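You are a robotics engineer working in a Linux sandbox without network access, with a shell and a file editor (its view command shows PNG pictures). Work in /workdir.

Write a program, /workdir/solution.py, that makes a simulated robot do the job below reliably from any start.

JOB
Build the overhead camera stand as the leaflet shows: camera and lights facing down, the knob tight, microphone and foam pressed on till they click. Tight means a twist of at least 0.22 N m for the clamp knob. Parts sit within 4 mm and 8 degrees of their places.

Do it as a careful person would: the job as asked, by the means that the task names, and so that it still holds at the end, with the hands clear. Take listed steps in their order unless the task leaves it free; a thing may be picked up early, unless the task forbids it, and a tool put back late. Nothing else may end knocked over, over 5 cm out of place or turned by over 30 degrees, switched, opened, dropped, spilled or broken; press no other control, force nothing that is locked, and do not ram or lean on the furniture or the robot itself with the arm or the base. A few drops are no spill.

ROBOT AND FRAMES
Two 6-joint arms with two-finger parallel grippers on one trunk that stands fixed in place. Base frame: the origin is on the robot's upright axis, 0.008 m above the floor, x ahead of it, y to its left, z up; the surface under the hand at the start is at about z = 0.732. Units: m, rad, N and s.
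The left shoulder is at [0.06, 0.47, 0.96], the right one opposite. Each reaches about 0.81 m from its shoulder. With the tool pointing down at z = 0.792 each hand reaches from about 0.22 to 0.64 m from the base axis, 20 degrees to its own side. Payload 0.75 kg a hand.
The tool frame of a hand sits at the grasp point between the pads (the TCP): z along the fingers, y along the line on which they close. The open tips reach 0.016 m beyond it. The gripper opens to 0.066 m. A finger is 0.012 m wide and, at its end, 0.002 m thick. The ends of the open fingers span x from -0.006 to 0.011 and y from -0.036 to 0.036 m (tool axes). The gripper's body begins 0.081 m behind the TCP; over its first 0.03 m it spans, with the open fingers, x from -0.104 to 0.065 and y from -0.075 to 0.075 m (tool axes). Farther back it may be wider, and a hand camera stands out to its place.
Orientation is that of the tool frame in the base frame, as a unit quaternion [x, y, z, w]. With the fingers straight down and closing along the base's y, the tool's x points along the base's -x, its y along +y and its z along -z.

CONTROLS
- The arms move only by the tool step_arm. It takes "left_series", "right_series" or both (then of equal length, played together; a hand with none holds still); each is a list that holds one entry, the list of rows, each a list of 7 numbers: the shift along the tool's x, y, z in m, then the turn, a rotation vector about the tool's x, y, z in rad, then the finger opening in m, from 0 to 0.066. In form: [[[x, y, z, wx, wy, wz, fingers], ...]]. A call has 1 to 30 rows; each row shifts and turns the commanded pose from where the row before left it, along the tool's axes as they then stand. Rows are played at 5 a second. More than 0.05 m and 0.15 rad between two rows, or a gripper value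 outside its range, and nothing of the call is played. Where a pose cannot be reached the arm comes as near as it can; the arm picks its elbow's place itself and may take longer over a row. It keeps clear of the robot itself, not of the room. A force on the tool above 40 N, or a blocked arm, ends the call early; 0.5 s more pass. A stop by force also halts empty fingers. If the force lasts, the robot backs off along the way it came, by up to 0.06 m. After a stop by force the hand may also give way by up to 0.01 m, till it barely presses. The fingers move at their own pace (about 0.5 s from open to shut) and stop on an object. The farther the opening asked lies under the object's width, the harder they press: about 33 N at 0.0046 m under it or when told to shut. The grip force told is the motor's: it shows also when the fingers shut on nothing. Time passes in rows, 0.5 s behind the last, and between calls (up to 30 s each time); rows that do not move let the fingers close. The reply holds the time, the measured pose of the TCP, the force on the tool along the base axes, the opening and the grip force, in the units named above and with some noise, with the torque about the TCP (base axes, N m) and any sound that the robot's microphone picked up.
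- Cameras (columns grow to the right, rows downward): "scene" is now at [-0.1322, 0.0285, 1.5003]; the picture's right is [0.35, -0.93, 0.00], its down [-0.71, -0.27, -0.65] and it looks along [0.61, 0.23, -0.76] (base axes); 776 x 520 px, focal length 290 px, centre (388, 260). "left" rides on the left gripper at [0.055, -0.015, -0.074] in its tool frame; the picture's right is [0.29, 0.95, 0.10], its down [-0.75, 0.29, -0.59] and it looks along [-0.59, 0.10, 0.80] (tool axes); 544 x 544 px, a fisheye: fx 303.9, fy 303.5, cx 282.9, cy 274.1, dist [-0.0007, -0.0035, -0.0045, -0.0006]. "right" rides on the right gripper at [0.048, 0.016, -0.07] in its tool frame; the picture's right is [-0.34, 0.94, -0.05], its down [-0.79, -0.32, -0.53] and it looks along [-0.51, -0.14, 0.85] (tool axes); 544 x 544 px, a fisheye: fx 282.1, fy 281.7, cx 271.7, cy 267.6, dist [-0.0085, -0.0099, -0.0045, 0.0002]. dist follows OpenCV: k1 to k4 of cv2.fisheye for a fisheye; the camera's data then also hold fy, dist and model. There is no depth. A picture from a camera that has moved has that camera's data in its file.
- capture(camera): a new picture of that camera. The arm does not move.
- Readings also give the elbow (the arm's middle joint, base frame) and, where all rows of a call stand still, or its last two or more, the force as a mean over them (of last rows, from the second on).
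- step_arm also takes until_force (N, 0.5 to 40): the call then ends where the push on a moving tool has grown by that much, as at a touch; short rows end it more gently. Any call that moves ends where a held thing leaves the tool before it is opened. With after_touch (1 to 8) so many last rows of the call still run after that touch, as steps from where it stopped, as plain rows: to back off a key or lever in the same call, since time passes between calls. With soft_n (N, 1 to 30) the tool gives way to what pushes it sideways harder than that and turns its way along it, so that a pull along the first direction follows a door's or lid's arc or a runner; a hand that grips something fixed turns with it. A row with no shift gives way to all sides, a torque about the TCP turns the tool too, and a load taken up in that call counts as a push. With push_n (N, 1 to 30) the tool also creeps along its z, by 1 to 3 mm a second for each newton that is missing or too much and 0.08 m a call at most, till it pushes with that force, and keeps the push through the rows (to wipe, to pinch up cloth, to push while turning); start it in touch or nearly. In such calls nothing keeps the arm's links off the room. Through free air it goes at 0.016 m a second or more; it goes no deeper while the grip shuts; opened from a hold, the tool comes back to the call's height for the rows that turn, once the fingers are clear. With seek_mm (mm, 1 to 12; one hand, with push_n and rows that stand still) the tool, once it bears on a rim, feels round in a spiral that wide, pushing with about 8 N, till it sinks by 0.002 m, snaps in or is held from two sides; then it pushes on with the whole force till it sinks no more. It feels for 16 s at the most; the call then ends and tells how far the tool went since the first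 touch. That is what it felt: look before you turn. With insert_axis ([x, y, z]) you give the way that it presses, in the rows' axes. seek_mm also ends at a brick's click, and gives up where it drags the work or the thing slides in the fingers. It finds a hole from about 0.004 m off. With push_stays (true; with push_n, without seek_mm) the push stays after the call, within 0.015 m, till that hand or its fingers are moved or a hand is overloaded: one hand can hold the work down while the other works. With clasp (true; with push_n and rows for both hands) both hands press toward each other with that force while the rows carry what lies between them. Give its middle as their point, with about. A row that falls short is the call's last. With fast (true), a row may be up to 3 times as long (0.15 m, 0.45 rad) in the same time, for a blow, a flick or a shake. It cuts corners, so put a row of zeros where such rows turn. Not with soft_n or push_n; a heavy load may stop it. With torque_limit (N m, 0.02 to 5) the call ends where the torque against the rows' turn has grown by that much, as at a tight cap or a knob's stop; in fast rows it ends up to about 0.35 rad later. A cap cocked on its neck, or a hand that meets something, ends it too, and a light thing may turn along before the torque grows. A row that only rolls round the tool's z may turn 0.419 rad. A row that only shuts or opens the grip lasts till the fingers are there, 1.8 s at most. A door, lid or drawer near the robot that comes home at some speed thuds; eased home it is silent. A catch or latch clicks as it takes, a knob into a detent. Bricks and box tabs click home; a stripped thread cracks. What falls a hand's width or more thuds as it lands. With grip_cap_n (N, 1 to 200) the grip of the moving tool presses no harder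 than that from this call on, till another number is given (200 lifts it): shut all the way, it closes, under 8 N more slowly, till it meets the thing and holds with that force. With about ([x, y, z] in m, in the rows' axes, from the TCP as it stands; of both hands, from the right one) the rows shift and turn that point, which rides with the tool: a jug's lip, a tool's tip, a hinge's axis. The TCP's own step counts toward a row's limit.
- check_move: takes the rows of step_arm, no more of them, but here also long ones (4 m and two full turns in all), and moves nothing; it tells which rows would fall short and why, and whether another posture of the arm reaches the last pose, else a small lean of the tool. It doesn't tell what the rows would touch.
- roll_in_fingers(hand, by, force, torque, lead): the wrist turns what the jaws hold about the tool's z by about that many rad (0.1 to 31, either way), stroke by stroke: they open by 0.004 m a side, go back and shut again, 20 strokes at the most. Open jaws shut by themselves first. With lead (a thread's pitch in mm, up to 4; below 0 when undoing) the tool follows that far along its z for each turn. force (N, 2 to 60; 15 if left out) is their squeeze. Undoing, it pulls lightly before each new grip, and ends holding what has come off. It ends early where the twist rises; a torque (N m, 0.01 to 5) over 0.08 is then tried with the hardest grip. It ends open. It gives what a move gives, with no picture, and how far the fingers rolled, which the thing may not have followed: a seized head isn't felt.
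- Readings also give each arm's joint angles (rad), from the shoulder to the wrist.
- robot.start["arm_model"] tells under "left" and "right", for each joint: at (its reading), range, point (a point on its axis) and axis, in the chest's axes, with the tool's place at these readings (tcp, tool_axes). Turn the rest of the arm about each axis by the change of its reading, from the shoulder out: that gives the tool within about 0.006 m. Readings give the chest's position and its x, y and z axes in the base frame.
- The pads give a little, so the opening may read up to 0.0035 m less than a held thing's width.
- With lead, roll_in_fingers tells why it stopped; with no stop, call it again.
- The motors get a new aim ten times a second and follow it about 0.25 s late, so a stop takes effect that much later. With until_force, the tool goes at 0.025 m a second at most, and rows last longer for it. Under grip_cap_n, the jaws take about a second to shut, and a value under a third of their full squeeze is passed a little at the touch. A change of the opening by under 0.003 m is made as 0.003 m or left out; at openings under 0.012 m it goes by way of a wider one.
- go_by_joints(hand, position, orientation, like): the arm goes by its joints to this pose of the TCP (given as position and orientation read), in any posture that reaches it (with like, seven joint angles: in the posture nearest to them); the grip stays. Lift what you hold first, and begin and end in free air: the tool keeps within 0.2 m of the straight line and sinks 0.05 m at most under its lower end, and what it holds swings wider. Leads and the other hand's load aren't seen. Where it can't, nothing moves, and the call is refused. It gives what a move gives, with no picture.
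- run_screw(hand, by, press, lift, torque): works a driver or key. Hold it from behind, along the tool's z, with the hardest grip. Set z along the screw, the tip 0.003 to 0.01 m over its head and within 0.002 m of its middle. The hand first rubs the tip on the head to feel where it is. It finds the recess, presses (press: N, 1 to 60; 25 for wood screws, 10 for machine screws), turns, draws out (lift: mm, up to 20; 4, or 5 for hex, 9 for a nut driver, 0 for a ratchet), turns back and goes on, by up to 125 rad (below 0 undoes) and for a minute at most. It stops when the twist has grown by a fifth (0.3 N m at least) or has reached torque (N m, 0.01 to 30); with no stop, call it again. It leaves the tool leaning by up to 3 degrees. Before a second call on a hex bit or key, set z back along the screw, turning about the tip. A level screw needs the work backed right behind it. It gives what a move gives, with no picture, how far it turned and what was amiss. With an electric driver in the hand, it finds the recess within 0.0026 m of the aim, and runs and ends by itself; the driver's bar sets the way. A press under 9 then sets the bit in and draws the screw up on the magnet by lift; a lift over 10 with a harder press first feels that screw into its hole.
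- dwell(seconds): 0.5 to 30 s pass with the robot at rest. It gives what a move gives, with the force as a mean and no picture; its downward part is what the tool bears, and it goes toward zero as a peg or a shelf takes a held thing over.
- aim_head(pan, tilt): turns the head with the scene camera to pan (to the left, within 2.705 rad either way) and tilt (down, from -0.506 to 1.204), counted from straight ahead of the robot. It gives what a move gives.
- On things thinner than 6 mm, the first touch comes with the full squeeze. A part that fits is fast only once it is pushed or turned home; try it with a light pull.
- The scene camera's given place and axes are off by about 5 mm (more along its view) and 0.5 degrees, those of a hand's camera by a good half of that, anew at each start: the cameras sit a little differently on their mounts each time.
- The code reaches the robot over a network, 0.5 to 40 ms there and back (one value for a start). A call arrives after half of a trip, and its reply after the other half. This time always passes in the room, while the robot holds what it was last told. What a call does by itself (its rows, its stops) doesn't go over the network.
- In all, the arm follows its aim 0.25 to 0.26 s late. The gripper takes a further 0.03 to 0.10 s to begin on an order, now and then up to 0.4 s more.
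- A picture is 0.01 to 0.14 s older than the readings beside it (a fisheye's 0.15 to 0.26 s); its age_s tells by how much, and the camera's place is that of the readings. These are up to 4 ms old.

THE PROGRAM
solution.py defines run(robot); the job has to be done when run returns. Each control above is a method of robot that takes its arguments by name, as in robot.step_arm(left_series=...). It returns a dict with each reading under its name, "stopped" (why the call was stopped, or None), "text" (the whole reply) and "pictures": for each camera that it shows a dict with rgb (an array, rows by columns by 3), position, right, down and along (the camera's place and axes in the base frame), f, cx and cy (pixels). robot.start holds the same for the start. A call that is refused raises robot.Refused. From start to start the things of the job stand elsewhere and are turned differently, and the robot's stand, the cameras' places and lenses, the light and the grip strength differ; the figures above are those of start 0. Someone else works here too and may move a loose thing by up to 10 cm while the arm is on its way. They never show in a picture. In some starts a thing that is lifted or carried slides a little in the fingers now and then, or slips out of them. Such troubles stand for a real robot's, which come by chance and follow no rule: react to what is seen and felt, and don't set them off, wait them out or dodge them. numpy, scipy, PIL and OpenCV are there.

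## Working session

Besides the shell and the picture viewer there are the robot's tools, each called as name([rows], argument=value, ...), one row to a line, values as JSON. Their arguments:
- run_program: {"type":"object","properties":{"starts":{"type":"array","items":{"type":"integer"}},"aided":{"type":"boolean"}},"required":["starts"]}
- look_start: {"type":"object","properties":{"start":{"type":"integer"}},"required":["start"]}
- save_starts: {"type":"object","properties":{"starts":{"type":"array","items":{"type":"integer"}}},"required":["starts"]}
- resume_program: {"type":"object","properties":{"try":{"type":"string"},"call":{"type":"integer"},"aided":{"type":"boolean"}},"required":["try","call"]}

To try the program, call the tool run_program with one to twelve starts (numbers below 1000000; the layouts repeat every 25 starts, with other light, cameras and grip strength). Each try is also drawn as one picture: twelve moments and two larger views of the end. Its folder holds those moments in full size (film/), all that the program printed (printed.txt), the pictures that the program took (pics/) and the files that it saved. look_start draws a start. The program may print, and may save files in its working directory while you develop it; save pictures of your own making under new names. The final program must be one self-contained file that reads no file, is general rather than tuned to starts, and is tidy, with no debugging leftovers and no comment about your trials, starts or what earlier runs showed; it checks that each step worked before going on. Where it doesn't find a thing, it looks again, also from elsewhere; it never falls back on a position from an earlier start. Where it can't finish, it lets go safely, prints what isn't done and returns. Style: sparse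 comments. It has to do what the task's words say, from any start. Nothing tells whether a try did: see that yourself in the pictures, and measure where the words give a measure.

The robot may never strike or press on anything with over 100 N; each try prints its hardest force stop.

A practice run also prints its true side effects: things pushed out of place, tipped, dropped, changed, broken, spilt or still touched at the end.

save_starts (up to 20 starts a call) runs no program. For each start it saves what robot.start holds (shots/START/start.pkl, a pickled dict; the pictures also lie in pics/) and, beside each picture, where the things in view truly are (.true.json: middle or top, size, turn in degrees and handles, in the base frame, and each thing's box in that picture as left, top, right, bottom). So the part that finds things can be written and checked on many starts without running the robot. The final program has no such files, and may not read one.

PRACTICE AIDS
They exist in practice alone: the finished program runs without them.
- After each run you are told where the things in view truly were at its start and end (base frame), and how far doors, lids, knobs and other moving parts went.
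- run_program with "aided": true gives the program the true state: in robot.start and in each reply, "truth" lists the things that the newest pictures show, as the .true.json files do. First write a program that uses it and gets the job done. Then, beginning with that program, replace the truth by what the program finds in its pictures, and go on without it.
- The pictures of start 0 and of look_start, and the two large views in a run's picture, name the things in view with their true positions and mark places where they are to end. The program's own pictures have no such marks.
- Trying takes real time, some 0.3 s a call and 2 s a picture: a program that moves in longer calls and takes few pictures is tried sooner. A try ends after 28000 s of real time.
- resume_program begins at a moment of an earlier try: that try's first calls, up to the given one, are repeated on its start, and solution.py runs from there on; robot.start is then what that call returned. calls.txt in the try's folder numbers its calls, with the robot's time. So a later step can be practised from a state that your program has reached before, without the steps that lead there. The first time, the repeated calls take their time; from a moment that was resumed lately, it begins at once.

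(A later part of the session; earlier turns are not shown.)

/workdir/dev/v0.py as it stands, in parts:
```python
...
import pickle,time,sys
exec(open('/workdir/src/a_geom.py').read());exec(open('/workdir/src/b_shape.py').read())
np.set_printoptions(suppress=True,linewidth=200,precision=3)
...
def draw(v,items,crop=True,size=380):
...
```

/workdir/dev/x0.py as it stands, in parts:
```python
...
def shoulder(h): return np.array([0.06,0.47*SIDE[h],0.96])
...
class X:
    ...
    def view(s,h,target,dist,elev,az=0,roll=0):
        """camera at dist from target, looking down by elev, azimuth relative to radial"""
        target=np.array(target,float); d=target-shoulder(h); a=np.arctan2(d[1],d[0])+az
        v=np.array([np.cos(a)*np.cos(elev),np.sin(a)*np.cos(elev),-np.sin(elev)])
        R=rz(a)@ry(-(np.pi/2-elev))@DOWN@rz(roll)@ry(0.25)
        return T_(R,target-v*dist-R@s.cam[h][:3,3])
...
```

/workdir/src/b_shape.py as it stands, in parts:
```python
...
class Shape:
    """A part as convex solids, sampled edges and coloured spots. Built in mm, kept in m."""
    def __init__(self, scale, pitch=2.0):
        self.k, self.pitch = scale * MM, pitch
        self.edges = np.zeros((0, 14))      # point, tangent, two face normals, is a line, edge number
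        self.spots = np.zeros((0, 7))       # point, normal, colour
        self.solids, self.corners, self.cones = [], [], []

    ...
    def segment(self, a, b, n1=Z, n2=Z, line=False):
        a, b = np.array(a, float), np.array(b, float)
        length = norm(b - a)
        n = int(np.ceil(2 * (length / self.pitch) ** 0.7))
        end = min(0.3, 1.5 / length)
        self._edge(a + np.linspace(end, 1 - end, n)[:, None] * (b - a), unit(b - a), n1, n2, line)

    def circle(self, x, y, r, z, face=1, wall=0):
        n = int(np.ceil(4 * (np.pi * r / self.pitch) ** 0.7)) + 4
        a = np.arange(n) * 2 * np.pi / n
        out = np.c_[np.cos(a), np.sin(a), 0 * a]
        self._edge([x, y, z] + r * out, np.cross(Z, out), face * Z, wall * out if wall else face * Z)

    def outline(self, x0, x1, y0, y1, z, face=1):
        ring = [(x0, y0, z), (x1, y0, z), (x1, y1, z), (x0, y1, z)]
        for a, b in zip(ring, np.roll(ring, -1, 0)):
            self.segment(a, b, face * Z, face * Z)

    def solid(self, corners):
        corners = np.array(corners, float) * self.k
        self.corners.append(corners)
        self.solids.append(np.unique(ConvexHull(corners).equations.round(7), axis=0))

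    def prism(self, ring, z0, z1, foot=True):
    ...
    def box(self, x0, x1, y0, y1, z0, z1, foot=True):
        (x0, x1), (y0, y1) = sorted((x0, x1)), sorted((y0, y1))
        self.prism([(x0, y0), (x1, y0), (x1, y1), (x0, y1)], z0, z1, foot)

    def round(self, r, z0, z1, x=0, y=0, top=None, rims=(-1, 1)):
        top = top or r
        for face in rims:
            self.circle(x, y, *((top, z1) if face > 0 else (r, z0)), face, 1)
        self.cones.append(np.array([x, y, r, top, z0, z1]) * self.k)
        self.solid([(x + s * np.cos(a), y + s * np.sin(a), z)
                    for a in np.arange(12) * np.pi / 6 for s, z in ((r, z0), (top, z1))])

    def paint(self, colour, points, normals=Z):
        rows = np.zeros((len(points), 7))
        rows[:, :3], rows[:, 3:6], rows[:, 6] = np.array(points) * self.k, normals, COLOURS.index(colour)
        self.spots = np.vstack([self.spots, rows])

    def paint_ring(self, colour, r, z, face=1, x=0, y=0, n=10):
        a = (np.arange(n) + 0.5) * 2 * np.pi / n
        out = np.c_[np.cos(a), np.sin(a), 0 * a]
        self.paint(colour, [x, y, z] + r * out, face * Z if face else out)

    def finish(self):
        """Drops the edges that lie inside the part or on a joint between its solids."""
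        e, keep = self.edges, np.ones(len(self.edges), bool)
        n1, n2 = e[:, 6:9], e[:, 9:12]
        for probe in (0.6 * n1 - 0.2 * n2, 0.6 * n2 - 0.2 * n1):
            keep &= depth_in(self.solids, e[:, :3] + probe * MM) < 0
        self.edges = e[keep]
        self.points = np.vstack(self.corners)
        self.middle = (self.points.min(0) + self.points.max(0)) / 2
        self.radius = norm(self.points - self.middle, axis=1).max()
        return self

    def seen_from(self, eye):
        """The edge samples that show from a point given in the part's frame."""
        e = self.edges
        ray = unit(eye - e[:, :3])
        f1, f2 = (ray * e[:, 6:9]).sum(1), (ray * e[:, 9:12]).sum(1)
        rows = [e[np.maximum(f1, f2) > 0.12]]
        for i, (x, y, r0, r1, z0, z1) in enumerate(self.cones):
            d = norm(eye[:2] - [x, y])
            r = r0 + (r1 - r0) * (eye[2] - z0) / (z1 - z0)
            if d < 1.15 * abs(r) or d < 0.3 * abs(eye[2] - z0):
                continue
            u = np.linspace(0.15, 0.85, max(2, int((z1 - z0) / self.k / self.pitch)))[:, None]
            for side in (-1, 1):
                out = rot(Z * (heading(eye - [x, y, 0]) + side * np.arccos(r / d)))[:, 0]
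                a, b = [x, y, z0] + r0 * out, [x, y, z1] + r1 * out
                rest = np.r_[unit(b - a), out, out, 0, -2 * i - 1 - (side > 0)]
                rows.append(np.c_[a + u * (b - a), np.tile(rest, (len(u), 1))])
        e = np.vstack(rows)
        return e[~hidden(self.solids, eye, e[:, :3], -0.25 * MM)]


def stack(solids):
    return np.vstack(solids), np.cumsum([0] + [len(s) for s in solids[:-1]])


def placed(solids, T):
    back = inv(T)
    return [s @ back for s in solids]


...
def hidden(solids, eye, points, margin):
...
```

View /workdir/tmp/a.png

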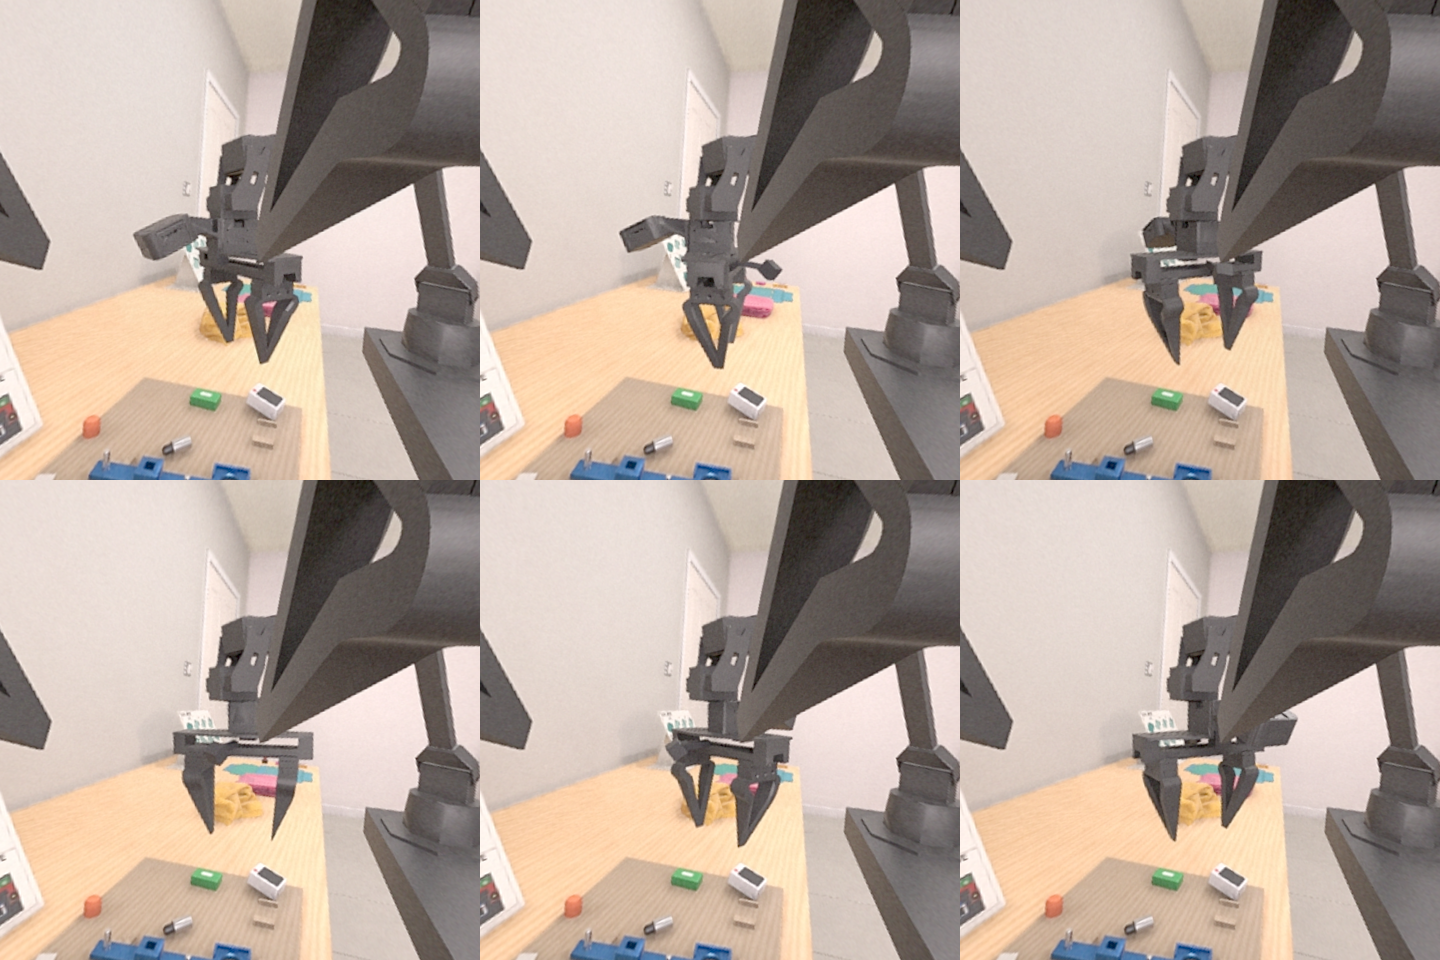

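```bash
cd /workdir && cat > src/a_geom.py <<'E'
"""Builds the overhead camera stand.

The parts are found by colour and located by fitting their edges in the hand cameras' pictures. One Kalman
filter holds their poses together with the arms' joint offsets, the camera mounts and the kit's size.
Each part is then picked (and regripped if need be), sighted over its seat, lowered by feel and checked.
"""
import itertools

import cv2
import numpy as np
from scipy.spatial import ConvexHull
from scipy.spatial.transform import Rotation

MM = 0.001
DEG = np.pi / 180
X, Y, Z = np.eye(3)
norm = np.linalg.norm


class Trouble(Exception):
    """A step did not work."""


# ---------------------------------------------------------------- geometry

def unit(v):
    v = np.asarray(v, float)
    return v / np.maximum(norm(v, axis=-1, keepdims=True), 1e-12)


def rot(vector):
    return cv2.Rodrigues(np.asarray(vector, float))[0]


def rotvec(R):
    return Rotation.from_matrix(R).as_rotvec()


def pose(R=np.eye(3), p=np.zeros(3)):
    T = np.zeros(np.broadcast_shapes(np.shape(R)[:-2], np.shape(p)[:-1]) + (4, 4))
    T[..., :3, :3], T[..., :3, 3], T[..., 3, 3] = R, p, 1
    return T


def turn(axis, angles):
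    """Poses turned about a coordinate axis (0, 1 or 2)."""
    i, j = (axis + 1) % 3, (axis + 2) % 3
    T = np.tile(np.eye(4), np.shape(angles) + (1, 1))
    T[..., i, i] = T[..., j, j] = np.cos(angles)
    T[..., j, i] = np.sin(angles)
    T[..., i, j] = -T[..., j, i]
    return T


def spins(count):
    return turn(2, np.arange(count) * 2 * np.pi / count)


def inv(T):
    R = np.swapaxes(T[..., :3, :3], -1, -2)
    return pose(R, -(R @ T[..., :3, 3:])[..., 0])


def apply(T, points):
    shift = T[..., None, :3, 3] if np.ndim(points) > 1 else T[..., :3, 3]
    return np.asarray(points) @ np.swapaxes(T[..., :3, :3], -1, -2) + shift


def moved(T, shift):
    return pose(T[..., :3, :3], T[..., :3, 3] + shift)


def turned(T, R, pivot):
    return pose(R, pivot - R @ pivot) @ T


def step(d):
    """The pose of a shift and a rotation vector."""
    return pose(rot(d[3:]), d[:3])


def gap(A, B):
    """The step from A to B in the axes of A."""
    D = inv(A) @ B
    return np.r_[D[:3, 3], rotvec(D[:3, :3])]


def skew(v):
    return np.array([[0, -v[2], v[1]], [v[2], 0, -v[0]], [-v[1], v[0], 0]])


def adjoint(T):
    A = np.zeros((6, 6))
    A[:3, :3] = A[3:, 3:] = T[:3, :3]
    A[:3, 3:] = skew(T[:3, 3]) @ T[:3, :3]
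    return A


def swing(a, b):
    """The shortest rotation from direction a to direction b."""
    return rot(unit(np.cross(a, b)) * angle(a, b))


def angle(a, b):
    return np.arctan2(norm(np.cross(a, b), axis=-1), np.sum(np.multiply(a, b), -1))


def heading(v):
    return np.arctan2(v[..., 1], v[..., 0])


def wrap(a, period=2 * np.pi):
    return (a + period / 2) % period - period / 2
E
cat > src/e_arm.py <<'E'


# ---------------------------------------------------------------- arms

AXES = (2, 1, 1, 2, 1, 2)
LINKS = np.array([(0, 0, 0), (0, 0, 0), (0.05955, 0, 0.3), (0, 0, 0.3), (0, 0, 0), (0, 0, 0), (0, 0, 0.1998)])
LOWEST = np.array([-3.04, -1.8, 0.42, -3.04, -1.8, -3.04])
HIGHEST = np.array([3.04, 1.2, 3.0, 3.04, 2.17, 3.04])
DOWN = pose(np.diag([-1.0, 1, -1]))
WIDEST = 0.066
JERKINESS = np.array([1.0, 1.3, 2.2, 0.9, 1.3, 1.2]) * 1e-3
STICKINESS = np.array([6.5, 11, 7.5, 3, 3.5, 5]) * 1e-3


def chain(root, q):
    """The frames of the six joints and of the tool."""
    frames = [root]
    for j, axis in enumerate(AXES):
        frames.append(frames[-1] @ moved(turn(axis, q[..., j]), LINKS[j]))
    return frames[1:] + [frames[-1] @ pose(p=LINKS[6])]


def solve_chain(T):
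    """Joint angles for tool poses given from the shoulder: [..., wrist bent down or up, joint]."""
    upper, fore, kink = norm(LINKS[2]), norm(LINKS[3]), np.arctan2(LINKS[2, 0], LINKS[2, 2])
    wrist = apply(T, -LINKS[6])
    cosine = ((wrist ** 2).sum(-1) - upper ** 2 - fore ** 2) / (2 * upper * fore)
    bend = np.arccos(np.clip(cosine, -1, 1))
    q0, q2 = heading(wrist), bend + kink
    q1 = (np.arctan2(norm(wrist[..., :2], axis=-1), wrist[..., 2]) - kink
          - np.arctan2(fore * np.sin(bend), upper + fore * np.cos(bend)))
    M = turn(1, -q1 - q2) @ turn(2, -q0) @ T
    q = np.stack([q0, q1, q2, heading(M[..., 2]), np.arccos(np.clip(M[..., 2, 2], -1, 1)),
                  np.arctan2(M[..., 2, 1], -M[..., 2, 0])], -1)
    return np.stack([q, wrap(q * [1, 1, 1, 1, -1, 1] + [0, 0, 0, np.pi, 0, np.pi])], -2)


def strain(q):
    """How awkward a posture is; infinite where the arm can't work in it."""
    room = np.minimum(q - LOWEST, HIGHEST - q).min(-1)
    cost = (np.maximum(0.9 - q[..., 2], 0) / 0.3) ** 2 + (np.maximum(0.55 - abs(q[..., 4]), 0) / 0.2) ** 2
    cost = cost + (np.maximum(0.2 - room, 0) / 0.12) ** 2 + (q[..., 3] / 2.2) ** 4
    return np.where((room > 0.04) & (abs(q[..., 4]) > 0.18), cost, np.inf)


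class Arm:
    def __init__(self, robot, name, side):
        self.robot, self.name, self.side = robot, name, side
        self.shoulder = pose(p=[0.06, 0.47 * side, 0.96])
        self.home = np.array([-0.1 * side, -0.45, 1.85, 0, 1.5, 0])
        self.read(robot.start)
        self.command, self.opening = self.q.copy(), WIDEST
        self.rated_mount = inv(self.rated(self.q)) @ camera_pose(robot.start["pictures"][name])
        self.offsets = np.zeros(6)
        self.root, self.slack, self.mount = self.shoulder.copy(), np.eye(4), self.rated_mount.copy()
        self.play = np.c_[np.array([0, 12, 10, 0, 4, 0]) * 1e-3, STICKINESS]    # each joint's sag and dead band
        self.play_doubt = np.tile(np.diag([4e-3, 1.5e-3]) ** 2, (6, 1, 1))
        self.held = None

    def read(self, reply):
        q = np.array(reply[self.name + "_joint angles"])[[0, 1, 3, 4, 5, 6]]
        self.q = q * [-self.side, 1, 1, -self.side, 1, -self.side]
        self.width, self.force = reply[self.name + "_width"], np.array(reply[self.name + "_wrist_force"])
        self.reply = reply

    def rated(self, q):
        return chain(self.shoulder, q)[-1]

    def frames(self, q):
        frames = chain(self.root, q + self.offsets)
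        return frames[:-1] + [frames[-1] @ self.slack]

    @property
    def pose(self):
        return self.frames(self.q)[-1]

    def postures(self, T):
        return solve_chain(inv(self.root) @ T @ inv(self.slack)) - self.offsets

    def joints(self, T, near):
        both = self.postures(T)
        both = near + wrap(both - near)
        return both[abs(both - near).sum(1).argmin()]

    def twists(self, point):
        """How each joint shifts a point of the hand and turns it, in the base's axes."""
        return np.array([np.r_[np.cross(F[:3, a], point - F[:3, 3]), F[:3, a]]
                         for F, a in zip(self.frames(self.q), AXES)]).T

    def line(self, q, T, pitch=0.01):
        """The joint angles along the straight way from posture q to pose T."""
        start = self.frames(q)[-1]
        d = gap(start, T)
        count = int(np.ceil(max(norm(d[:3]) / pitch, norm(d[3:]) / min(0.1, 8 * pitch), 1e-3)))
        path = [q]
        for k in range(count):
            path.append(self.joints(start @ step(d * (k + 1) / count), path[-1]))
        return np.array(path)

    def send(self, commands, opening=None, **options):
        self.opening = self.opening if opening is None else float(np.clip(opening, 0, WIDEST))
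        poses = self.rated(np.vstack([self.command, commands]))
        rows = [gap(A, B).tolist() + [self.opening] for A, B in zip(poses, poses[1:])]
        for first in range(0, len(rows), 30):
            self.read(self.robot.step_arm(**{self.name + "_series": [rows[first:first + 30]]}, **options))
            self.command = commands[:first + 30][-1].copy()
            if self.reply["stopped"] or "out of reach" in self.reply["text"]:
                reason = self.reply["stopped"] or "out of reach"
                self.resync()
                raise Trouble(f"the {self.name} arm stopped: {reason}")

    def resync(self):
        """Gives the arm an aim that is known again, after a call that moved it on its own."""
        self.command = self.q - self.play[:, 0]
        T = self.rated(self.command)
        like = np.insert(self.command * [-self.side, 1, 1, -self.side, 1, -self.side], 2, 0)
        try:
            self.read(self.robot.go_by_joints(hand=self.name, position=T[:3, 3].tolist(), like=like.tolist(),
                                              orientation=Rotation.from_matrix(T[:3, :3]).as_quat().tolist()))
        except self.robot.Refused:
            self.play_doubt[:, 0, 0] += 0.01 ** 2

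    def set_fingers(self, opening, force=200):
        self.send(np.array([self.command] * 2), opening, grip_cap_n=force)

    def travel(self, stops, speed=1.0):
        """Moves briskly through joint postures."""
        stops = np.vstack([self.command, np.array(stops) - self.play[:, 0]])
        fine = np.vstack([np.linspace(a, b, 40, endpoint=False) for a, b in zip(stops, stops[1:])] + [stops[-1]])
        T = self.rated(fine)
        D = inv(T[:-1]) @ T[1:]
        effort = np.max([norm(D[:, :3, 3], axis=1) / 0.045, norm(rotvec(D[:, :3, :3]), axis=1) / 0.14,
                         abs(np.diff(fine, axis=0)).max(1) / 0.2], 0)
        along = np.r_[0, np.cumsum(effort / speed + 1e-9)]
        count = int(along[-1] + 3)
        pace = np.minimum(1, np.minimum(np.arange(count) / 2 + 0.5, np.arange(count)[::-1] / 3 + 1 / 6))
        marks = np.cumsum(pace) / pace.sum() * along[-1]
        self.play_doubt[:, 0, 0] = np.maximum(self.play_doubt[:, 0, 0], 3e-3 ** 2)
        self.send(np.array([np.interp(marks, along, joint) for joint in fine.T]).T)

    def follow(self, path, free=True):
        """Plays a slow joint path, leading each joint by its friction. In free air the friction is learned."""
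        if (path[1:] < LOWEST - 0.01).any() or (path[1:] > HIGHEST + 0.01).any():
            raise Trouble(f"the {self.name} arm can't reach there")
        before, ways = self.q, []
        for k in range(len(path) - 1):
            ahead = path[k + 1:] - path[k]
            first = ahead[(abs(ahead) > 7e-4).argmax(0), range(6)]
            ways.append(np.where(abs(first) > 7e-4, np.sign(first), ways[-1] if ways else 0))
        ways = np.array([0.8 * ways[0]] + ways)
        self.send(path - self.play[:, 0] + ways * self.play[:, 1])
        for j in np.flatnonzero(ways[-1] * free):
            way, stuck = ways[-1, j], abs(self.q[j] - before[j]) < 7e-4
            P, h = self.play_doubt[j], np.array([1, -way])
            P[0, 0] += (1.2e-3 if stuck else 0.7e-3) ** 2
            gain = P @ h / (h @ P @ h + JERKINESS[j] ** 2)
            self.play[j] += gain * np.clip(self.q[j] - path[-1, j] - stuck * way * 5e-4, -0.012, 0.012)
            P -= np.outer(gain, h @ P)

    def glide(self, T, speed=0.05, free=True):
        path = self.line(self.q, T, speed / 5)
        self.follow(np.vstack([path[:-1], 0.25 * path[-2] + 0.75 * path[-1], path[-1]]), free)

    def error(self, T, point):
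        """The shift of a point of the hand and the turn that would bring the tool to T, in the base's axes."""
        now = self.pose
        return np.r_[apply(T, point) - apply(now, point), rotvec(T[:3, :3] @ now[:3, :3].T)]

    def settle(self, T, point, across, up, twist, tries=8):
        """Nudges the fewest and finest joints that bring a point of the hand within the tolerances."""
        weight = 1 / np.array([across, across, up, twist, twist, twist])
        for _ in range(tries):
            error = self.error(T, point) * weight
            if max(norm(error[:2]), abs(error[2]), norm(error[3:])) < 1:
                return True
            J = self.twists(apply(self.pose, point)) * weight[:, None]
            choices = []
            for used in list(itertools.product((0, 1), repeat=6))[1:]:
                A = J * used
                dq = np.linalg.solve(A.T @ A + np.eye(6) / 0.05 ** 2, A.T @ error)
                dq = np.sign(dq) * np.maximum(abs(dq), 1e-3) * used
                choices.append((((error - J @ dq) ** 2).sum() + ((A * JERKINESS) ** 2).sum(), dq))
            dq = min(choices, key=lambda choice: choice[0])[1]
            self.follow(np.linspace(self.q, self.q + dq, 2 + int(abs(dq).max() / 0.015)))
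        return False
E
cat > /tmp/t.py <<'E'
import json,numpy as np,collections
D=collections.defaultdict(list)
for s in range(25):
    th={}
    for c in('scene','left','right'):
        for t in json.load(open(f'/workdir/shots/{s}/pics/000_{c}.true.json'))['things']: th.setdefault(t['name'],t)
    k=sum(th['stand base']['size'][:2])/.38
    for n,t in th.items():
        if 'size' in t: D[n].append(np.array(t['size'])/k*1000)
for n,v in D.items(): print(n,len(v),np.mean(v,0).round(1))
E
python3 /tmp/t.py; cd dev; cat fit0.py | head -30
```

```text
stand base 25 [200. 180.  68.]
post 25 [ 20.   20.  223.1]
lamp yoke 25 [204.1 111.   22. ]
spacer block 25 [28.1 28.1 14. ]
boom 25 [ 66.  193.9  32.1]
washer 25 [24.  24.   3.1]
counterweight 25 [38. 38. 18.]
camera 25 [58.1 40.1 31.1]
puck light 25 [40.1 40.1 28.1]
spare battery 25 [50.  32.1 18. ]
clamp knob 25 [34.1 34.1 20. ]
microphone 25 [18. 18. 39.]
foam windshield 25 [24. 24. 25.]
camera stand board 23 [800.2 320.   16.9]
camera stand leaflet 4 [426.9 195.8 269.6]
from models import *
import json
out=[]
for st,s in((0,.976),(8,.990),(13,.991)):
    L,_=pickle.load(open(f'/workdir/runs/006_start{st}/log.pkl','rb'))
    tr=json.load(open(f'/workdir/shots/{st}/pics/000_scene.true.json'))['things']
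    sh={n:make(n,s) for n in PAR}
    for i,l in enumerate(L):
        v=View(l[2]['pictures'][l[1]])
        for t in tr:
            n=t['name']
            if n not in PAR: continue
            c=apply(inv(v.T),t['centre']);m=sh[n];big=m.radius>.05
            if l[1]=='scene' and not big or l[1]!='scene' and (norm(c)>(.45 if n=='stand base' else .3 if big else .2) or not v.inside(v.project(c)) or c[2]<0): continue
            R=rot(Z*np.radians(t['yaw']));Rs=[R];tl=np.radians(t['tilt'])
            if n=='post': Rs=[rot(Z*a)@rot(X*k*np.pi/2) for a in np.arange(-.5,.51,.07) for k in(-1,1)]
            elif t['tilt']>45: Rs=[rot(Z*a)@rot(X*tl) for a in np.arange(0,6.28,.25)]
            elif n=='camera': Rs=[R@rot(-Y*tl)]
            elif n=='clamp knob': Rs=[R,R@rot(Z*.52)]
            elif t['tilt']>10: Rs=[rot(Z*a)@rot(X*tl) for a in np.arange(0,6.28,.8)]
            cand=[slide(v,m,inv(v.T)@pose(R,t['centre']-R@m.middle),int(np.clip(4/norm(c),10,30))) for R in Rs]
            cand.sort(key=lambda a:-a[1])
            M,sc,d=max((fit(v,m,M,ranges=rg) for M,_ in cand[:3] for rg in((12,8,5,3,2),(5,3,2))),key=lambda a:a[1])
            if d: out.append(dict(st=st,s=s,i=i,name=n,M=M,sc=sc,p=v.p,cam=l[1],read=l[3],t=t,n=len(d['w'])))
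pickle.dump(out,open('/workdir/tmp/fit0.pkl','wb'))
for n in PAR: print(n,[round(float(o['sc']),2) for o in out if o['name']==n])
ims=[]
for n in PAR:
    for o in sorted([o for o in out if o['name']==n and o['cam']!='scene'],key=lambda o:-o['sc'])[:2 if len(ims)<14 else 1]:
        ims.append(draw(View(o['p']),[(make(n,o['s']),o['M'])],size=340))
```

```bash
cd /workdir && cat > src/c_parts.py <<'E'


# ---------------------------------------------------------------- the kit
# Sizes in mm. Each part's z is up as built, its y points to the stand's rear and its origin is at its foot.

COLOURS = ("dark", "grey", "white", "red", "orange", "brass", "yellow", "green", "blue")


def draw_base(m):
    m.box(-99.7, 99.7, -151.7, 27.7, 2.8, 12)
    m.box(-18.6, 18.6, -18.6, 18.6, 12, 67.3)
    m.outline(-10.1, 10.1, -10.1, 10.1, 66.1, sunk=True)
    for x in range(-80, 81, 20):
        m.segment((x, -144, 12), (x, -20, 12), line=True)
    for y in range(-132, -31, 20):
        m.segment((-92, y, 12), (92, y, 12), line=True)
    m.tray(62, 0, 28.5, 19.5, 12, 17.6)
    m.paint("dark", [(x, y, 12) for x in (-90, -50, 50, 90) for y in (-142, -82, -42, 23)])


def draw_post(m):
    m.box(-10, 10, -10, 10, 0, 150.3)
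    m.box(-6, 6, -6, 6, 150.3, 207, foot=False)
    m.round(3.75, 207, 222.7, rims=(1,))
    for side in spins(4)[:, :3, 0]:
        m.paint("grey", [(10 if z < 150 else 6) * side + z * Z for z in range(8, 205, 16)], side)


def draw_hub(m, height, colour):
    m.box(-13.95, 13.95, -13.95, 13.95, 0.3, height - 0.3)
    for z, face in ((0.3, -1), (height - 0.3, 1)):
        m.outline(-6.15, 6.15, -6.15, 6.15, z, face)
        m.paint_ring(colour, 11, z, face, n=8)
    for side in spins(4)[:, :3, 0]:
        m.paint(colour, [14 * side + k * np.cross(side, Z) + height / 2 * Z for k in (-8, 8)], side)


def draw_yoke(m):
    draw_hub(m, 22, "red")
    m.box(-92, 92, -28, -13.95, 0.3, 7.4)
    for k in (-1, 1):
        m.box(68 * k, 92 * k, -53, -28, 0.3, 7.4)
        m.box(58 * k, 102 * k, -97, -53, 0.3, 7.4)
        for z, face in ((0.3, -1), (7.4, 1)):
            m.circle(80 * k, -75, 15.45, z, face)
            m.paint("red", [(x * k, y, z) for x, y in ((25, -21), (55, -21), (80, -21), (80, -45), (64, -91),
                                                      (96, -91), (64, -59), (96, -59))], face * Z)


def draw_boom(m):
    draw_hub(m, 22, "blue")
    m.box(-12, 12, 13.95, 69.7, 0.3, 7.6)
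    m.box(-12, 12, -76.2, -13.95, 0.3, 7.6)
    m.box(-32.8, 32.8, -123.8, -76.2, 0.3, 7)
    m.round(3.6, 7.6, 31.3, y=56, rims=(1,))
    m.round(3.2, 7.6, 17, y=-48, rims=(1,))
    m.tray(0, -100, 32.8, 23.8, 7, 13.6)
    for z, face in ((0.3, -1), (7.6, 1)):
        m.circle(12.2, -100, 12.45, min(z, 7), face)
        m.paint("blue", [(x, y, z) for x in (-8, 8) for y in (64, 30, -30, -65)]
                + [(-22, -88, z), (-22, -112, z), (-8, -100, z), (24, -116, z), (24, -84, z)], face * Z)


def draw_spacer(m):
    draw_hub(m, 14, "dark")


def draw_ring(m, radius, height, bore, colour):
    m.round(radius, 0, height)
    m.paint_ring(colour, radius, height / 2, 0)
    for z, face in ((0, -1), (height, 1)):
        m.circle(0, 0, bore, z, face)
        m.paint_ring(colour, 0.7 * radius, z, face)


def draw_washer(m):
    draw_ring(m, 12, 3, 4.3, "grey")


def draw_weight(m):
    draw_ring(m, 19, 18, 4.5, "brass")


def draw_knob(m):
    m.prism(17 * spins(6)[:, :2, 0], 8, 20)
    m.round(9, 0, 8, rims=(-1,))
    m.circle(0, 0, 4.15, 20)
    m.paint_ring("dark", 10, 20)
    m.paint_ring("dark", 12, 8, -1)
    m.paint_ring("dark", 14.8, 14, 0, n=6)


def draw_puck(m):
    m.round(20, 9.6, 27.3)
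    m.round(14.8, 0.3, 9.6, rims=(-1,))
    m.circle(0, 0, 5.1, 28)
    m.paint_ring("dark", 13, 27.3)
    m.paint_ring("dark", 20, 18, 0)
    m.paint_ring("yellow", 2, 28, n=4)


def draw_battery(m):
    m.box(-25, 25, -16, 16, 0.5, 17.6)
    m.outline(-10.3, 10.3, -4.75, 4.75, 17.8)
    m.paint("white", [(x, 0, 17.8) for x in (-6, 0, 6)])
    for k in (-1, 1):
        m.paint("green", [(x, y, 9 + 8.6 * k) for x in (-18, 0, 18) for y in (-11, 11)], k * Z)
        m.paint("green", [(x, 16 * k, 9) for x in (-18, 0, 18)], k * Y)
        m.paint("green", [(25 * k, y, 9) for y in (-9, 9)], k * X)


def draw_camera(m):
    m.box(-28.7, 28.7, -19.9, 19.9, 8.2, 30.5)
    m.round(11.7, 0, 8.2, x=12.2, rims=(-1,))
    m.outline(-25.4, 15.6, -16.2, 16.2, 31)
    m.circle(22, 9.1, 3.1, 31)
    m.paint("dark", [(x, y, 31) for x in (-21, -5, 10) for y in (-10, 10)])
    m.paint("white", [(22, y, 30.5) for y in (-14, -8, -2)])
    m.paint_ring("red", 0.5, 31, x=22, y=9.1, n=2)
    for k in (-1, 1):
        m.paint("white", [(x, 20 * k, 20) for x in (-18, 0, 18)], k * Y)
        m.paint("white", [(29 * k, y, 20) for y in (-10, 10)], k * X)
        m.paint("white", [(x, 10 * k, 8.2) for x in (-22, -10)], -Z)


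def draw_microphone(m):
    m.round(9, 0, 26)
    m.round(5.9, 26, 37, rims=(-1,))
    m.round(5.9, 37, 39, top=4, rims=(1,))
    m.circle(0, 0, 3.6, 0, -1)
    for colour, radius, z in (("grey", 9, 6), ("grey", 9, 19), ("dark", 5.9, 30), ("dark", 5.9, 35)):
        m.paint_ring(colour, radius, z, 0)
    m.paint_ring("dark", 2, 39, n=3)


def draw_foam(m):
    m.round(12, 0, 19)
    m.round(12, 19, 25, top=8.9, rims=(1,))
    m.circle(0, 0, 6.2, 0, -1)
    for radius, z, face in ((12, 5, 0), (12, 15, 0), (5, 25, 1), (9, 0, -1)):
        m.paint_ring("orange", radius, z, face)


def finger_shape(opening):
    m = Shape(1, 1.5)
    for k in (-1, 1):
        a, b, c, d, e, f, g, h, *root = (np.array([x, k * (y + opening / MM / 2), z]) for x, y, z in (
            (-1.5, -0.1, 16), (8.6, -0.1, 16), (-17.6, 4.3, -30), (17.2, 4.8, -30), (8.6, 1.45, 16), (17.2, 22.7, -30),
            (-1.5, 1.45, 16), (-17.6, 22.7, -30), (-24, 2, -54), (-24, 24, -54), (22, 2, -42), (22, 25, -42),
            (30, 0, -53), (30, 24, -53), (24, 0, -80), (24, 24, -80)))
        flank = unit(np.cross(Y, b - d))
        m.segment(a, c, -k * Y, -X)
        m.segment(b, d, -k * Y, flank)
        m.segment(e, f, flank, k * unit(np.cross(e - f, X)))
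        m.segment(a, b, -k * Y, Z)
        m.solid([a, b, c, d, e, f, g, h])
        m.solid([c, d, f, h] + root[:4])
        m.solid(root)
    return m.finish(prune=False)


class Kind:
    """What a part looks like, where it goes and how it may be held.

    seat: the part that carries it and its place there; rise: how far above that it first meets its seat;
    sides: turns about z that leave it the same (0: round); flips: it fits either way up;
    grips: middle, closing axis and width of each pinch, with how far the fingertips reach past the middle.
    """

    def __init__(self, draw, seat, rise, sides, grips, flips=False, pitch=1.5):
        self.draw, self.seat, self.rise, self.sides, self.grips, self.pitch = draw, seat, rise, sides, grips, pitch
        self.twins = spins(sides or 24)
        if flips:
            self.twins = np.concatenate([self.twins, self.twins @ turn(0, np.pi)])


KIT = {
    "base": Kind(draw_base, None, 0, 1, [((0, 0, 52), axis, 37.2, 12) for axis in (X, Y)], pitch=3),
    "post": Kind(draw_post, ("base", (0, 0, 12)), 56, 4, [((0, 0, z), Y, 20, 6) for z in (100, 125)], pitch=2.5),
    "yoke": Kind(draw_yoke, ("post", (0, 0, 150)), 73, 1, [((0, 0, 12), X, 28, 7), ((0, 0, 16), Y, 28, 4)], pitch=3),
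    "spacer": Kind(draw_spacer, ("post", (0, 0, 172)), 51, 4, [((0, 0, 7), Y, 28, 2)], flips=True),
    "boom": Kind(draw_boom, ("post", (0, 0, 186)), 37, 1, [((0, -2, 12), X, 28, 7), ((0, 0, 16), Y, 28, 4)], pitch=2.5),
    "washer": Kind(draw_washer, ("post", (0, 0, 208)), 15, 0, [((0, 0, 1.5), Y, 24, 2.5)], flips=True),
    "knob": Kind(draw_knob, ("post", (0, 0, 211)), 12, 6, [((0, 0, 14), Y, 29.4, 5)]),
    "battery": Kind(draw_battery, ("base", (62, 0, 12)), 6, 2, [((0, 0, 11), Y, 32, 2), ((0, 0, 12), X, 50, 2)]),
    "puck": Kind(draw_puck, ("yoke", (80, -75, -1.5)), 9.5, 0, [((0, 0, 19), Y, 40, 4)]),
    "weight": Kind(draw_weight, ("boom", (0, 56, 8)), 24, 0, [((0, 0, 9), Y, 38, 3)], flips=True),
    "camera": Kind(draw_camera, ("boom", (0, -100, 0)), 8, 1, [((0, 0, 22), Y, 40, 4), ((0, 0, 23), X, 58, 4)]),
    "microphone": Kind(draw_microphone, ("boom", (0, -48, 8)), 10, 0, [((0, 0, 16), Y, 18, 5)]),
    "foam": Kind(draw_foam, ("microphone", (0, 0, 26)), 13, 0, [((0, 0, 12), Y, 24, 5)]),
}
E
python3 - <<'E'
p='/workdir/src/b_shape.py';s=open(p).read()
s=s.replace('''    def outline(self, x0, x1, y0, y1, z, face=1):
        ring = [(x0, y0, z), (x1, y0, z), (x1, y1, z), (x0, y1, z)]
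        for a, b in zip(ring, np.roll(ring, -1, 0)):
            self.segment(a, b, face * Z, face * Z)
''','''    def outline(self, x0, x1, y0, y1, z, face=1, sunk=False):
        ring = [(x0, y0, z), (x1, y0, z), (x1, y1, z), (x0, y1, z)]
        for a, b in zip(ring, np.roll(ring, -1, 0)):
            self.segment(a, b, face * Z, face * Z, -sunk)
''')
s=s.replace('''    def round(self,''','''    def tray(self, x, y, half_x, half_y, z0, z1, wall=2.8):
        for k in (-1, 1):
            self.box(x + k * half_x, x + k * (half_x - wall), y - half_y, y + half_y, z0, z1, foot=False)
            for j in (-1, 1):
                self.box(x + k * (half_x - wall), x + k * 0.46 * half_x, y + j * half_y, y + j * (half_y - wall),
                         z0, z1, foot=False)

    def round(self,''')
s=s.replace('''    def finish(self):''','''    def finish(self, prune=True):''').replace("self.edges = e[keep]","self.edges = e[keep | (e[:, 12] < 0) | (not prune)]")
s=s.replace("return e[~hidden(self.solids, eye, e[:, :3], -0.25 * MM)]","lifted = e[:, :3] + 1.5 * MM * e[:, 6:9] * (e[:, 12:13] < 0)\n        return e[~hidden(self.solids, eye, lifted, -0.25 * MM)]")
s=s.replace("two face normals, is a line, edge number","two face normals, drawn (1) or sunk (-1), number")
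open(p,'w').write(s)
E
cat > src/d_view.py <<'E'


# ---------------------------------------------------------------- pictures

def camera_pose(picture):
    axes = np.stack([picture["right"], picture["down"], picture["along"]], 1)
    return pose(Rotation.from_matrix(axes).as_matrix(), picture["position"])


class Match:
    """A shape's pose in a camera's frame, with the share of its edges that were found there."""

    def __init__(self, M, score=0.0, count=0, information=None):
        self.M, self.score, self.count, self.information = M, score, count, information


class View:
    def __init__(self, picture, arm=None):
        self.arm, self.rgb, self.lens = arm, picture["rgb"], picture.get("dist")
        self.focal = np.array([picture["f"], picture.get("fy", picture["f"])])
        self.centre = np.array([picture["cx"], picture["cy"]])
        self.rated = camera_pose(picture)
        self.q = arm.q.copy() if arm else None
        self.image = cv2.GaussianBlur(self.rgb.astype(np.float32), (0, 0), 0.7)
        self.fingers = placed(finger_shape(arm.width).solids, inv(arm.mount)) if arm else []
        self.blockers = self.fingers
        self.grain = None

    @property
    def pose(self):
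        return self.arm.frames(self.q)[-1] @ self.arm.mount if self.arm else self.rated

    def project(self, P):
        if self.lens is None:
            return P[..., :2] / np.maximum(P[..., 2:], 1e-3) * self.focal + self.centre
        r = np.hypot(P[..., 0], P[..., 1])
        t = np.arctan2(r, P[..., 2])
        bent = t * np.polyval([*self.lens[::-1], 1], t * t)
        return P[..., :2] * (bent / np.maximum(r, 1e-9))[..., None] * self.focal + self.centre

    def ray(self, uv):
        d = (uv - self.centre) / self.focal
        r = np.maximum(norm(d, axis=-1, keepdims=True), 1e-9)
        t = np.arctan(r) if self.lens is None else r / np.polyval([*self.lens[::-1], 1], r * r)
        return np.concatenate([d / r * np.sin(t), np.cos(t)], -1) @ self.pose[:3, :3].T

    def inside(self, uv):
        within = (uv > 4).all(-1) & (uv < np.array(self.rgb.shape[1::-1]) - 5).all(-1)
        return within if self.lens is None else within & (norm((uv - self.centre) / self.focal, axis=-1) < 0.95)

    def sample(self, uv, image=None, mode=cv2.INTER_CUBIC):
        uv = uv.astype(np.float32)
        return cv2.remap(self.image if image is None else image, uv[..., 0], uv[..., 1], mode,
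                         borderMode=cv2.BORDER_REPLICATE)

    def shows(self, P):
        return self.inside(self.project(P)) & (P[:, 2] > 0.01) & ~hidden(self.blockers, np.zeros(3), P, 0.7 * MM)

    def edges(self, shape, M):
        """The visible edge samples, their places in the picture and their normals there."""
        e = shape.seen_from(inv(M)[:3, 3])
        e = e[self.shows(apply(M, e[:, :3]))]
        uv = self.project(apply(M, e[:, :3]))
        return e, uv, unit(self.project(apply(M, e[:, :3] + 1e-4 * e[:, 3:6])) - uv)[:, ::-1] * [1, -1]

    def crossings(self, e, uv, normal, reach):
        """The three clearest edges across each sample: their offsets in pixels and their weights."""
        offsets = np.arange(-reach - 3, reach + 4)
        along = normal[:, None, ::-1] * [-1, 1]
        profile = sum(self.sample(uv[:, None] + offsets[:, None] * normal[:, None] + k * along)
                      for k in (-1.5, 0, 1.5)) / 3
        light = np.maximum(profile.mean(2), 0)
        ridge = 1.3 * np.maximum(2 * light[:, 2:-2] - light[:, :-4] - light[:, 4:], 0)
        change = np.where(e[:, 12:13] > 0, ridge, norm(profile[:, 3:-1] - profile[:, 1:-3], axis=2))
        a, b, c = change[:, :-2], change[:, 1:-1], change[:, 2:]
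        place = offsets[3:-3] + np.clip((a - c) / np.minimum(2 * (a - 2 * b + c), -1e-6), -0.5, 0.5)
        contrast = (b / (5 + 0.06 * light[:, 3:-3])) ** 2
        weight = ((b > a) & (b >= c)) * contrast / (1 + contrast) * np.sqrt(b / (b.max(1, keepdims=True) + 1e-6))
        best = np.argsort(-weight, 1)[:, :3]
        return np.take_along_axis(place, best, 1), np.take_along_axis(weight, best, 1)

    def slopes(self, M, points, normal):
        P = apply(M, points)
        uv = self.project(P)
        g = np.stack([((self.project(P + 1e-5 * axis) - uv) * normal).sum(1) for axis in M[:3, :3].T], 1) / 1e-5
        return uv, np.c_[g, np.cross(points, g)]

    def fit(self, shape, M, expected, doubt, reaches):
        """Pulls the shape's edges onto the picture's, against a prior pose with covariance doubt."""
        prior = np.linalg.inv(doubt)
        for reach in reaches:
            e, start, normal = self.edges(shape, M)
            if len(e) < 6:
                return Match(M)
            offsets, weights = self.crossings(e, start, normal, reach)
            for spread in reach * np.array([0.6, 0.45, 0.3, 0.3]):
                uv, J = self.slopes(M, e[:, :3], normal)
                misses = offsets - ((uv - start) * normal).sum(1)[:, None]
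                trust = weights * np.exp(-0.5 * (misses / spread) ** 2)
                pick = np.arange(len(e)), trust.argmax(1)
                W = trust[pick] / (1.5 * spread) ** 2
                H = J.T @ (J * W[:, None])
                M = M @ step(np.linalg.solve(H + prior, J.T @ (W * misses[pick]) + prior @ gap(M, expected)))
        return Match(M, trust[pick].mean(), len(e), H * 60 / (60 + len(e)))

    def directions(self):
        """The picture's edges as doubled-angle vectors of length 0 to 1."""
        if self.grain is None:
            image = cv2.GaussianBlur(self.image, (0, 0), 0.6)
            scale = 24 + 0.32 * image.mean(2, keepdims=True)
            gx, gy = cv2.Sobel(image, -1, 1, 0) / scale, cv2.Sobel(image, -1, 0, 1) / scale
            xx, yy, xy = (gx * gx).sum(2), (gy * gy).sum(2), (gx * gy).sum(2)
            self.grain = cv2.GaussianBlur(np.dstack([xx - yy, 2 * xy]) / (1 + xx + yy)[..., None], (0, 0), 1.2)
        return self.grain

    def slide(self, shape, M, reach):
        """Shifts the shape across the picture to where its edges agree best."""
        e, uv, n = (a[::max(1, len(a) // 150)] for a in self.edges(shape, M))
        if len(e) < 6:
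            return Match(M)
        shifts = np.stack(np.meshgrid(*[np.arange(-reach, reach + 1, 2)] * 2), -1).reshape(-1, 2)
        found = self.sample(uv + shifts[:, None], self.directions(), cv2.INTER_NEAREST)
        scores = found.reshape(len(shifts), -1) @ np.c_[n[:, 0] ** 2 - n[:, 1] ** 2, 2 * n[:, 0] * n[:, 1]].ravel()
        middle = apply(M, e[:, :3].mean(0))
        J = (self.project(middle + 1e-5 * np.eye(3)) - self.project(middle)).T / 1e-5
        return Match(moved(M, np.linalg.pinv(J) @ shifts[scores.argmax()]), scores.max() / len(e), len(e))
E
cat > src/f_world.py <<'E'


# ---------------------------------------------------------------- what is known

class Thing:
    def __init__(self, name, kind):
        self.name, self.kind = name, kind
        self.parent, self.local, self.shape = None, None, None

    @property
    def pose(self):
        return self.local if self.parent is None else self.parent.pose @ self.local

    @property
    def middle(self):
        return apply(self.pose, self.shape.middle)

    @property
    def twins(self):
        """The turns of the part that make no difference."""
        centre = pose(p=self.shape.middle * Z)
        return centre @ self.kind.twins @ inv(centre)

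    def rides_on(self, other):
        return self is other or self.parent is other or isinstance(self.parent, Thing) and self.parent.rides_on(other)


def doubt_of(shift, spin):
    return np.diag(np.r_[np.broadcast_to(shift, 3), np.broadcast_to(spin, 3)] ** 2)


SLACK = doubt_of(0.6 * MM, 0.0025)


class World:
    """A Kalman filter over the arms' errors, the kit's scale and the things' poses on their parents."""

    def __init__(self, robot, arms, things):
        self.robot, self.arms, self.things = robot, arms, things
        keys = [(arm, field) for arm in arms for field in ("offsets", "root", "slack", "mount")]
        keys += [(thing, "local") for thing in things]
        self.slot = {key: slice(6 * i + 1, 6 * i + 7) for i, key in enumerate(keys)}
        self.P = np.zeros((6 * len(keys) + 1,) * 2)
        self.P[0, 0] = 0.03 ** 2
        self.scale, self.drawn_scale = 0.97, None
        self.last_seen = {arm: arm.q for arm in arms}
        for arm in arms:
            self.add((arm, "offsets"), doubt_of([0.02, 0.01, 0.012], [0.045, 0.035, 0.03]))
            self.add((arm, "root"), doubt_of(1.5 * MM, 0.002))
            self.add((arm, "slack"), SLACK)
            self.add((arm, "mount"), doubt_of(2.6 * MM, 0.006))
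        self.redraw()

    def add(self, key, doubt):
        self.P[self.slot[key], self.slot[key]] += doubt

    def redraw(self):
        self.drawn_scale = self.scale
        for thing in self.things:
            thing.shape = Shape(self.scale, thing.kind.pitch)
            thing.kind.draw(thing.shape)
            thing.shape.finish()

    def put(self, thing, T, doubt, parent=None):
        """Forgets what was known of a thing and starts from pose T."""
        for arm in self.arms:
            arm.held = thing if arm is parent else None if arm.held is thing else arm.held
        thing.parent, thing.local = parent, T if parent is None else inv(parent.pose) @ T
        slot = self.slot[thing, "local"]
        self.P[slot], self.P[:, slot] = 0, 0
        self.loosen(thing, doubt)

    def loosen(self, thing, doubt, pivot=None):
        A = adjoint(pose(p=thing.shape.middle if pivot is None else pivot))
        self.add((thing, "local"), A @ doubt @ A.T)

    def effect(self, owner, frame):
        """How the state moves an arm's tool or a thing, as a step in the axes of frame."""
        J, back = np.zeros((6, len(self.P))), inv(frame)
        while isinstance(owner, Thing):
            J[:, self.slot[owner, "local"]] = adjoint(back @ owner.pose)
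            owner = owner.parent
        if owner is not None:
            frames = owner.frames(owner.q)
            J[:, self.slot[owner, "offsets"]] = np.array([adjoint(back @ F)[:, 3 + a] for F, a in zip(frames, AXES)]).T
            J[:, self.slot[owner, "root"]] = adjoint(back @ owner.root)
            J[:, self.slot[owner, "slack"]] = adjoint(back @ frames[-1])
        return J

    def capture(self, arm):
        picture = self.robot.capture(camera=arm.name)["pictures"][arm.name]
        finer = solve_chain(inv(arm.shoulder) @ camera_pose(picture) @ inv(arm.rated_mount))
        finer = finer[abs(finer - arm.q).max(1).argmin()]
        if abs(finer - arm.q).max() < 0.02:
            arm.q = finer
        kept = np.exp(-norm((arm.q - self.last_seen[arm]) * [2, 2, 2, 1, 1, 1]))
        slot = self.slot[arm, "slack"]
        self.P[slot] *= kept
        self.P[:, slot] *= kept
        self.P[slot, slot] += (1 - kept ** 2) * SLACK
        arm.slack, self.last_seen[arm] = step(kept * gap(np.eye(4), arm.slack)), arm.q
        return View(picture, arm)

    def solids(self, leave_out=()):
        return [s for t in self.things if t.local is not None and t not in leave_out
                for s in placed(t.shape.solids, t.pose)]

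    def expect(self, view, thing):
        """Where a fresh view should show the thing, how that depends on the state, and its covariance."""
        T, camera = thing.pose, view.pose
        M = inv(camera) @ T
        J = self.effect(thing, T) - self.effect(view.arm, T)
        J[:, self.slot[view.arm, "mount"]] = -adjoint(inv(M))
        J[:3, 0] = inv(M)[:3, 3]
        M[:3, 3] *= self.drawn_scale / self.scale
        others = [s for arm in self.arms if arm is not view.arm for s in arm_solids(arm)]
        view.blockers = view.fingers + placed(self.solids([thing]) + others, inv(camera))
        return M, J, J @ self.P @ J.T + doubt_of(0.02 * MM, 1e-4)

    def match(self, view, thing):
        M, _, S = self.expect(view, thing)
        e, _, normal = view.edges(thing.shape, M)
        if len(e) < 6:
            return Match(M)
        slopes = view.slopes(M, e[:, :3], normal)[1]
        spread = np.sqrt(np.percentile(((slopes @ S) * slopes).sum(1), 85))
        tries = [(M, (3, 2, 2))]
        if spread > 1:
            tries.append((M, (7, 4, 3, 2)))
        if spread > 2.5:
            start = view.slide(thing.shape, M, int(min(3 * spread, 60))).M
            tries += [(start, (4, 3, 2)), (start, (11, 7, 4, 3, 2))]
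        matches = [view.fit(thing.shape, start, M, S, reaches) for start, reaches in tries]
        for match in matches:
            d = gap(M, match.M)
            match.surprise = d @ np.linalg.solve(S, d)
        return max(matches, key=lambda match: match.score * min(1, match.count / len(e)) - 0.002 * match.surprise)

    def absorb(self, view, thing, match):
        M, J, S = self.expect(view, thing)
        self.update(J, S, gap(M, match.M), match.information)

    def update(self, J, S, change, information):
        gain = self.P @ J.T @ np.linalg.inv(S)
        self.P -= gain @ (S - np.linalg.inv(np.linalg.inv(S) + information)) @ gain.T
        self.P = (self.P + self.P.T) / 2
        dx = gain @ change
        self.scale *= 1 + dx[0]
        for (owner, field), slot in self.slot.items():
            value = getattr(owner, field)
            if value is not None:
                setattr(owner, field, value + dx[slot] if field == "offsets" else value @ step(dx[slot]))
        if abs(self.scale / self.drawn_scale - 1) > 0.002:
            self.redraw()

    def sight_fingers(self, view):
        """Corrects the camera's place on its hand by the look of the fingers."""
        arm, shape = view.arm, finger_shape(view.arm.width)
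        M, J = inv(arm.mount), np.zeros((6, len(self.P)))
        J[:, self.slot[arm, "mount"]] = -adjoint(arm.mount)
        S = J @ self.P @ J.T + doubt_of(0.1 * MM, 0.001)
        view.blockers = []
        match = max((view.fit(shape, start, M, S, reaches) for start in (M, view.slide(shape, M, 30).M)
                     for reaches in ((4, 3, 2), (16, 10, 6, 3, 2))), key=lambda match: match.score)
        view.blockers = view.fingers
        if match.score > 0.4:
            self.update(J, S, gap(M, match.M), match.information / 4)
        return match


def arm_solids(arm):
    """The arm's hand and forearm as convex solids in the base frame."""
    frames = arm.frames(arm.q)
    hand, forearm = finger_shape(arm.width), Shape(1)
    for limits in (((-22, 22), (-75, 75), (-108, -80)), ((20, 66), (-26, 26), (-98, -62)),
                   ((-104, -20), (-22, 22), (-140, -96)), ((-30, 30), (-30, 30), (-230, -108))):
        hand.solid(list(itertools.product(*limits)))
    forearm.solid(list(itertools.product((-30, 30), (-30, 30), (-30, 300))))
    return placed(hand.solids, frames[-1]) + placed(forearm.solids, frames[2])
E
```

```text
(no output)
```

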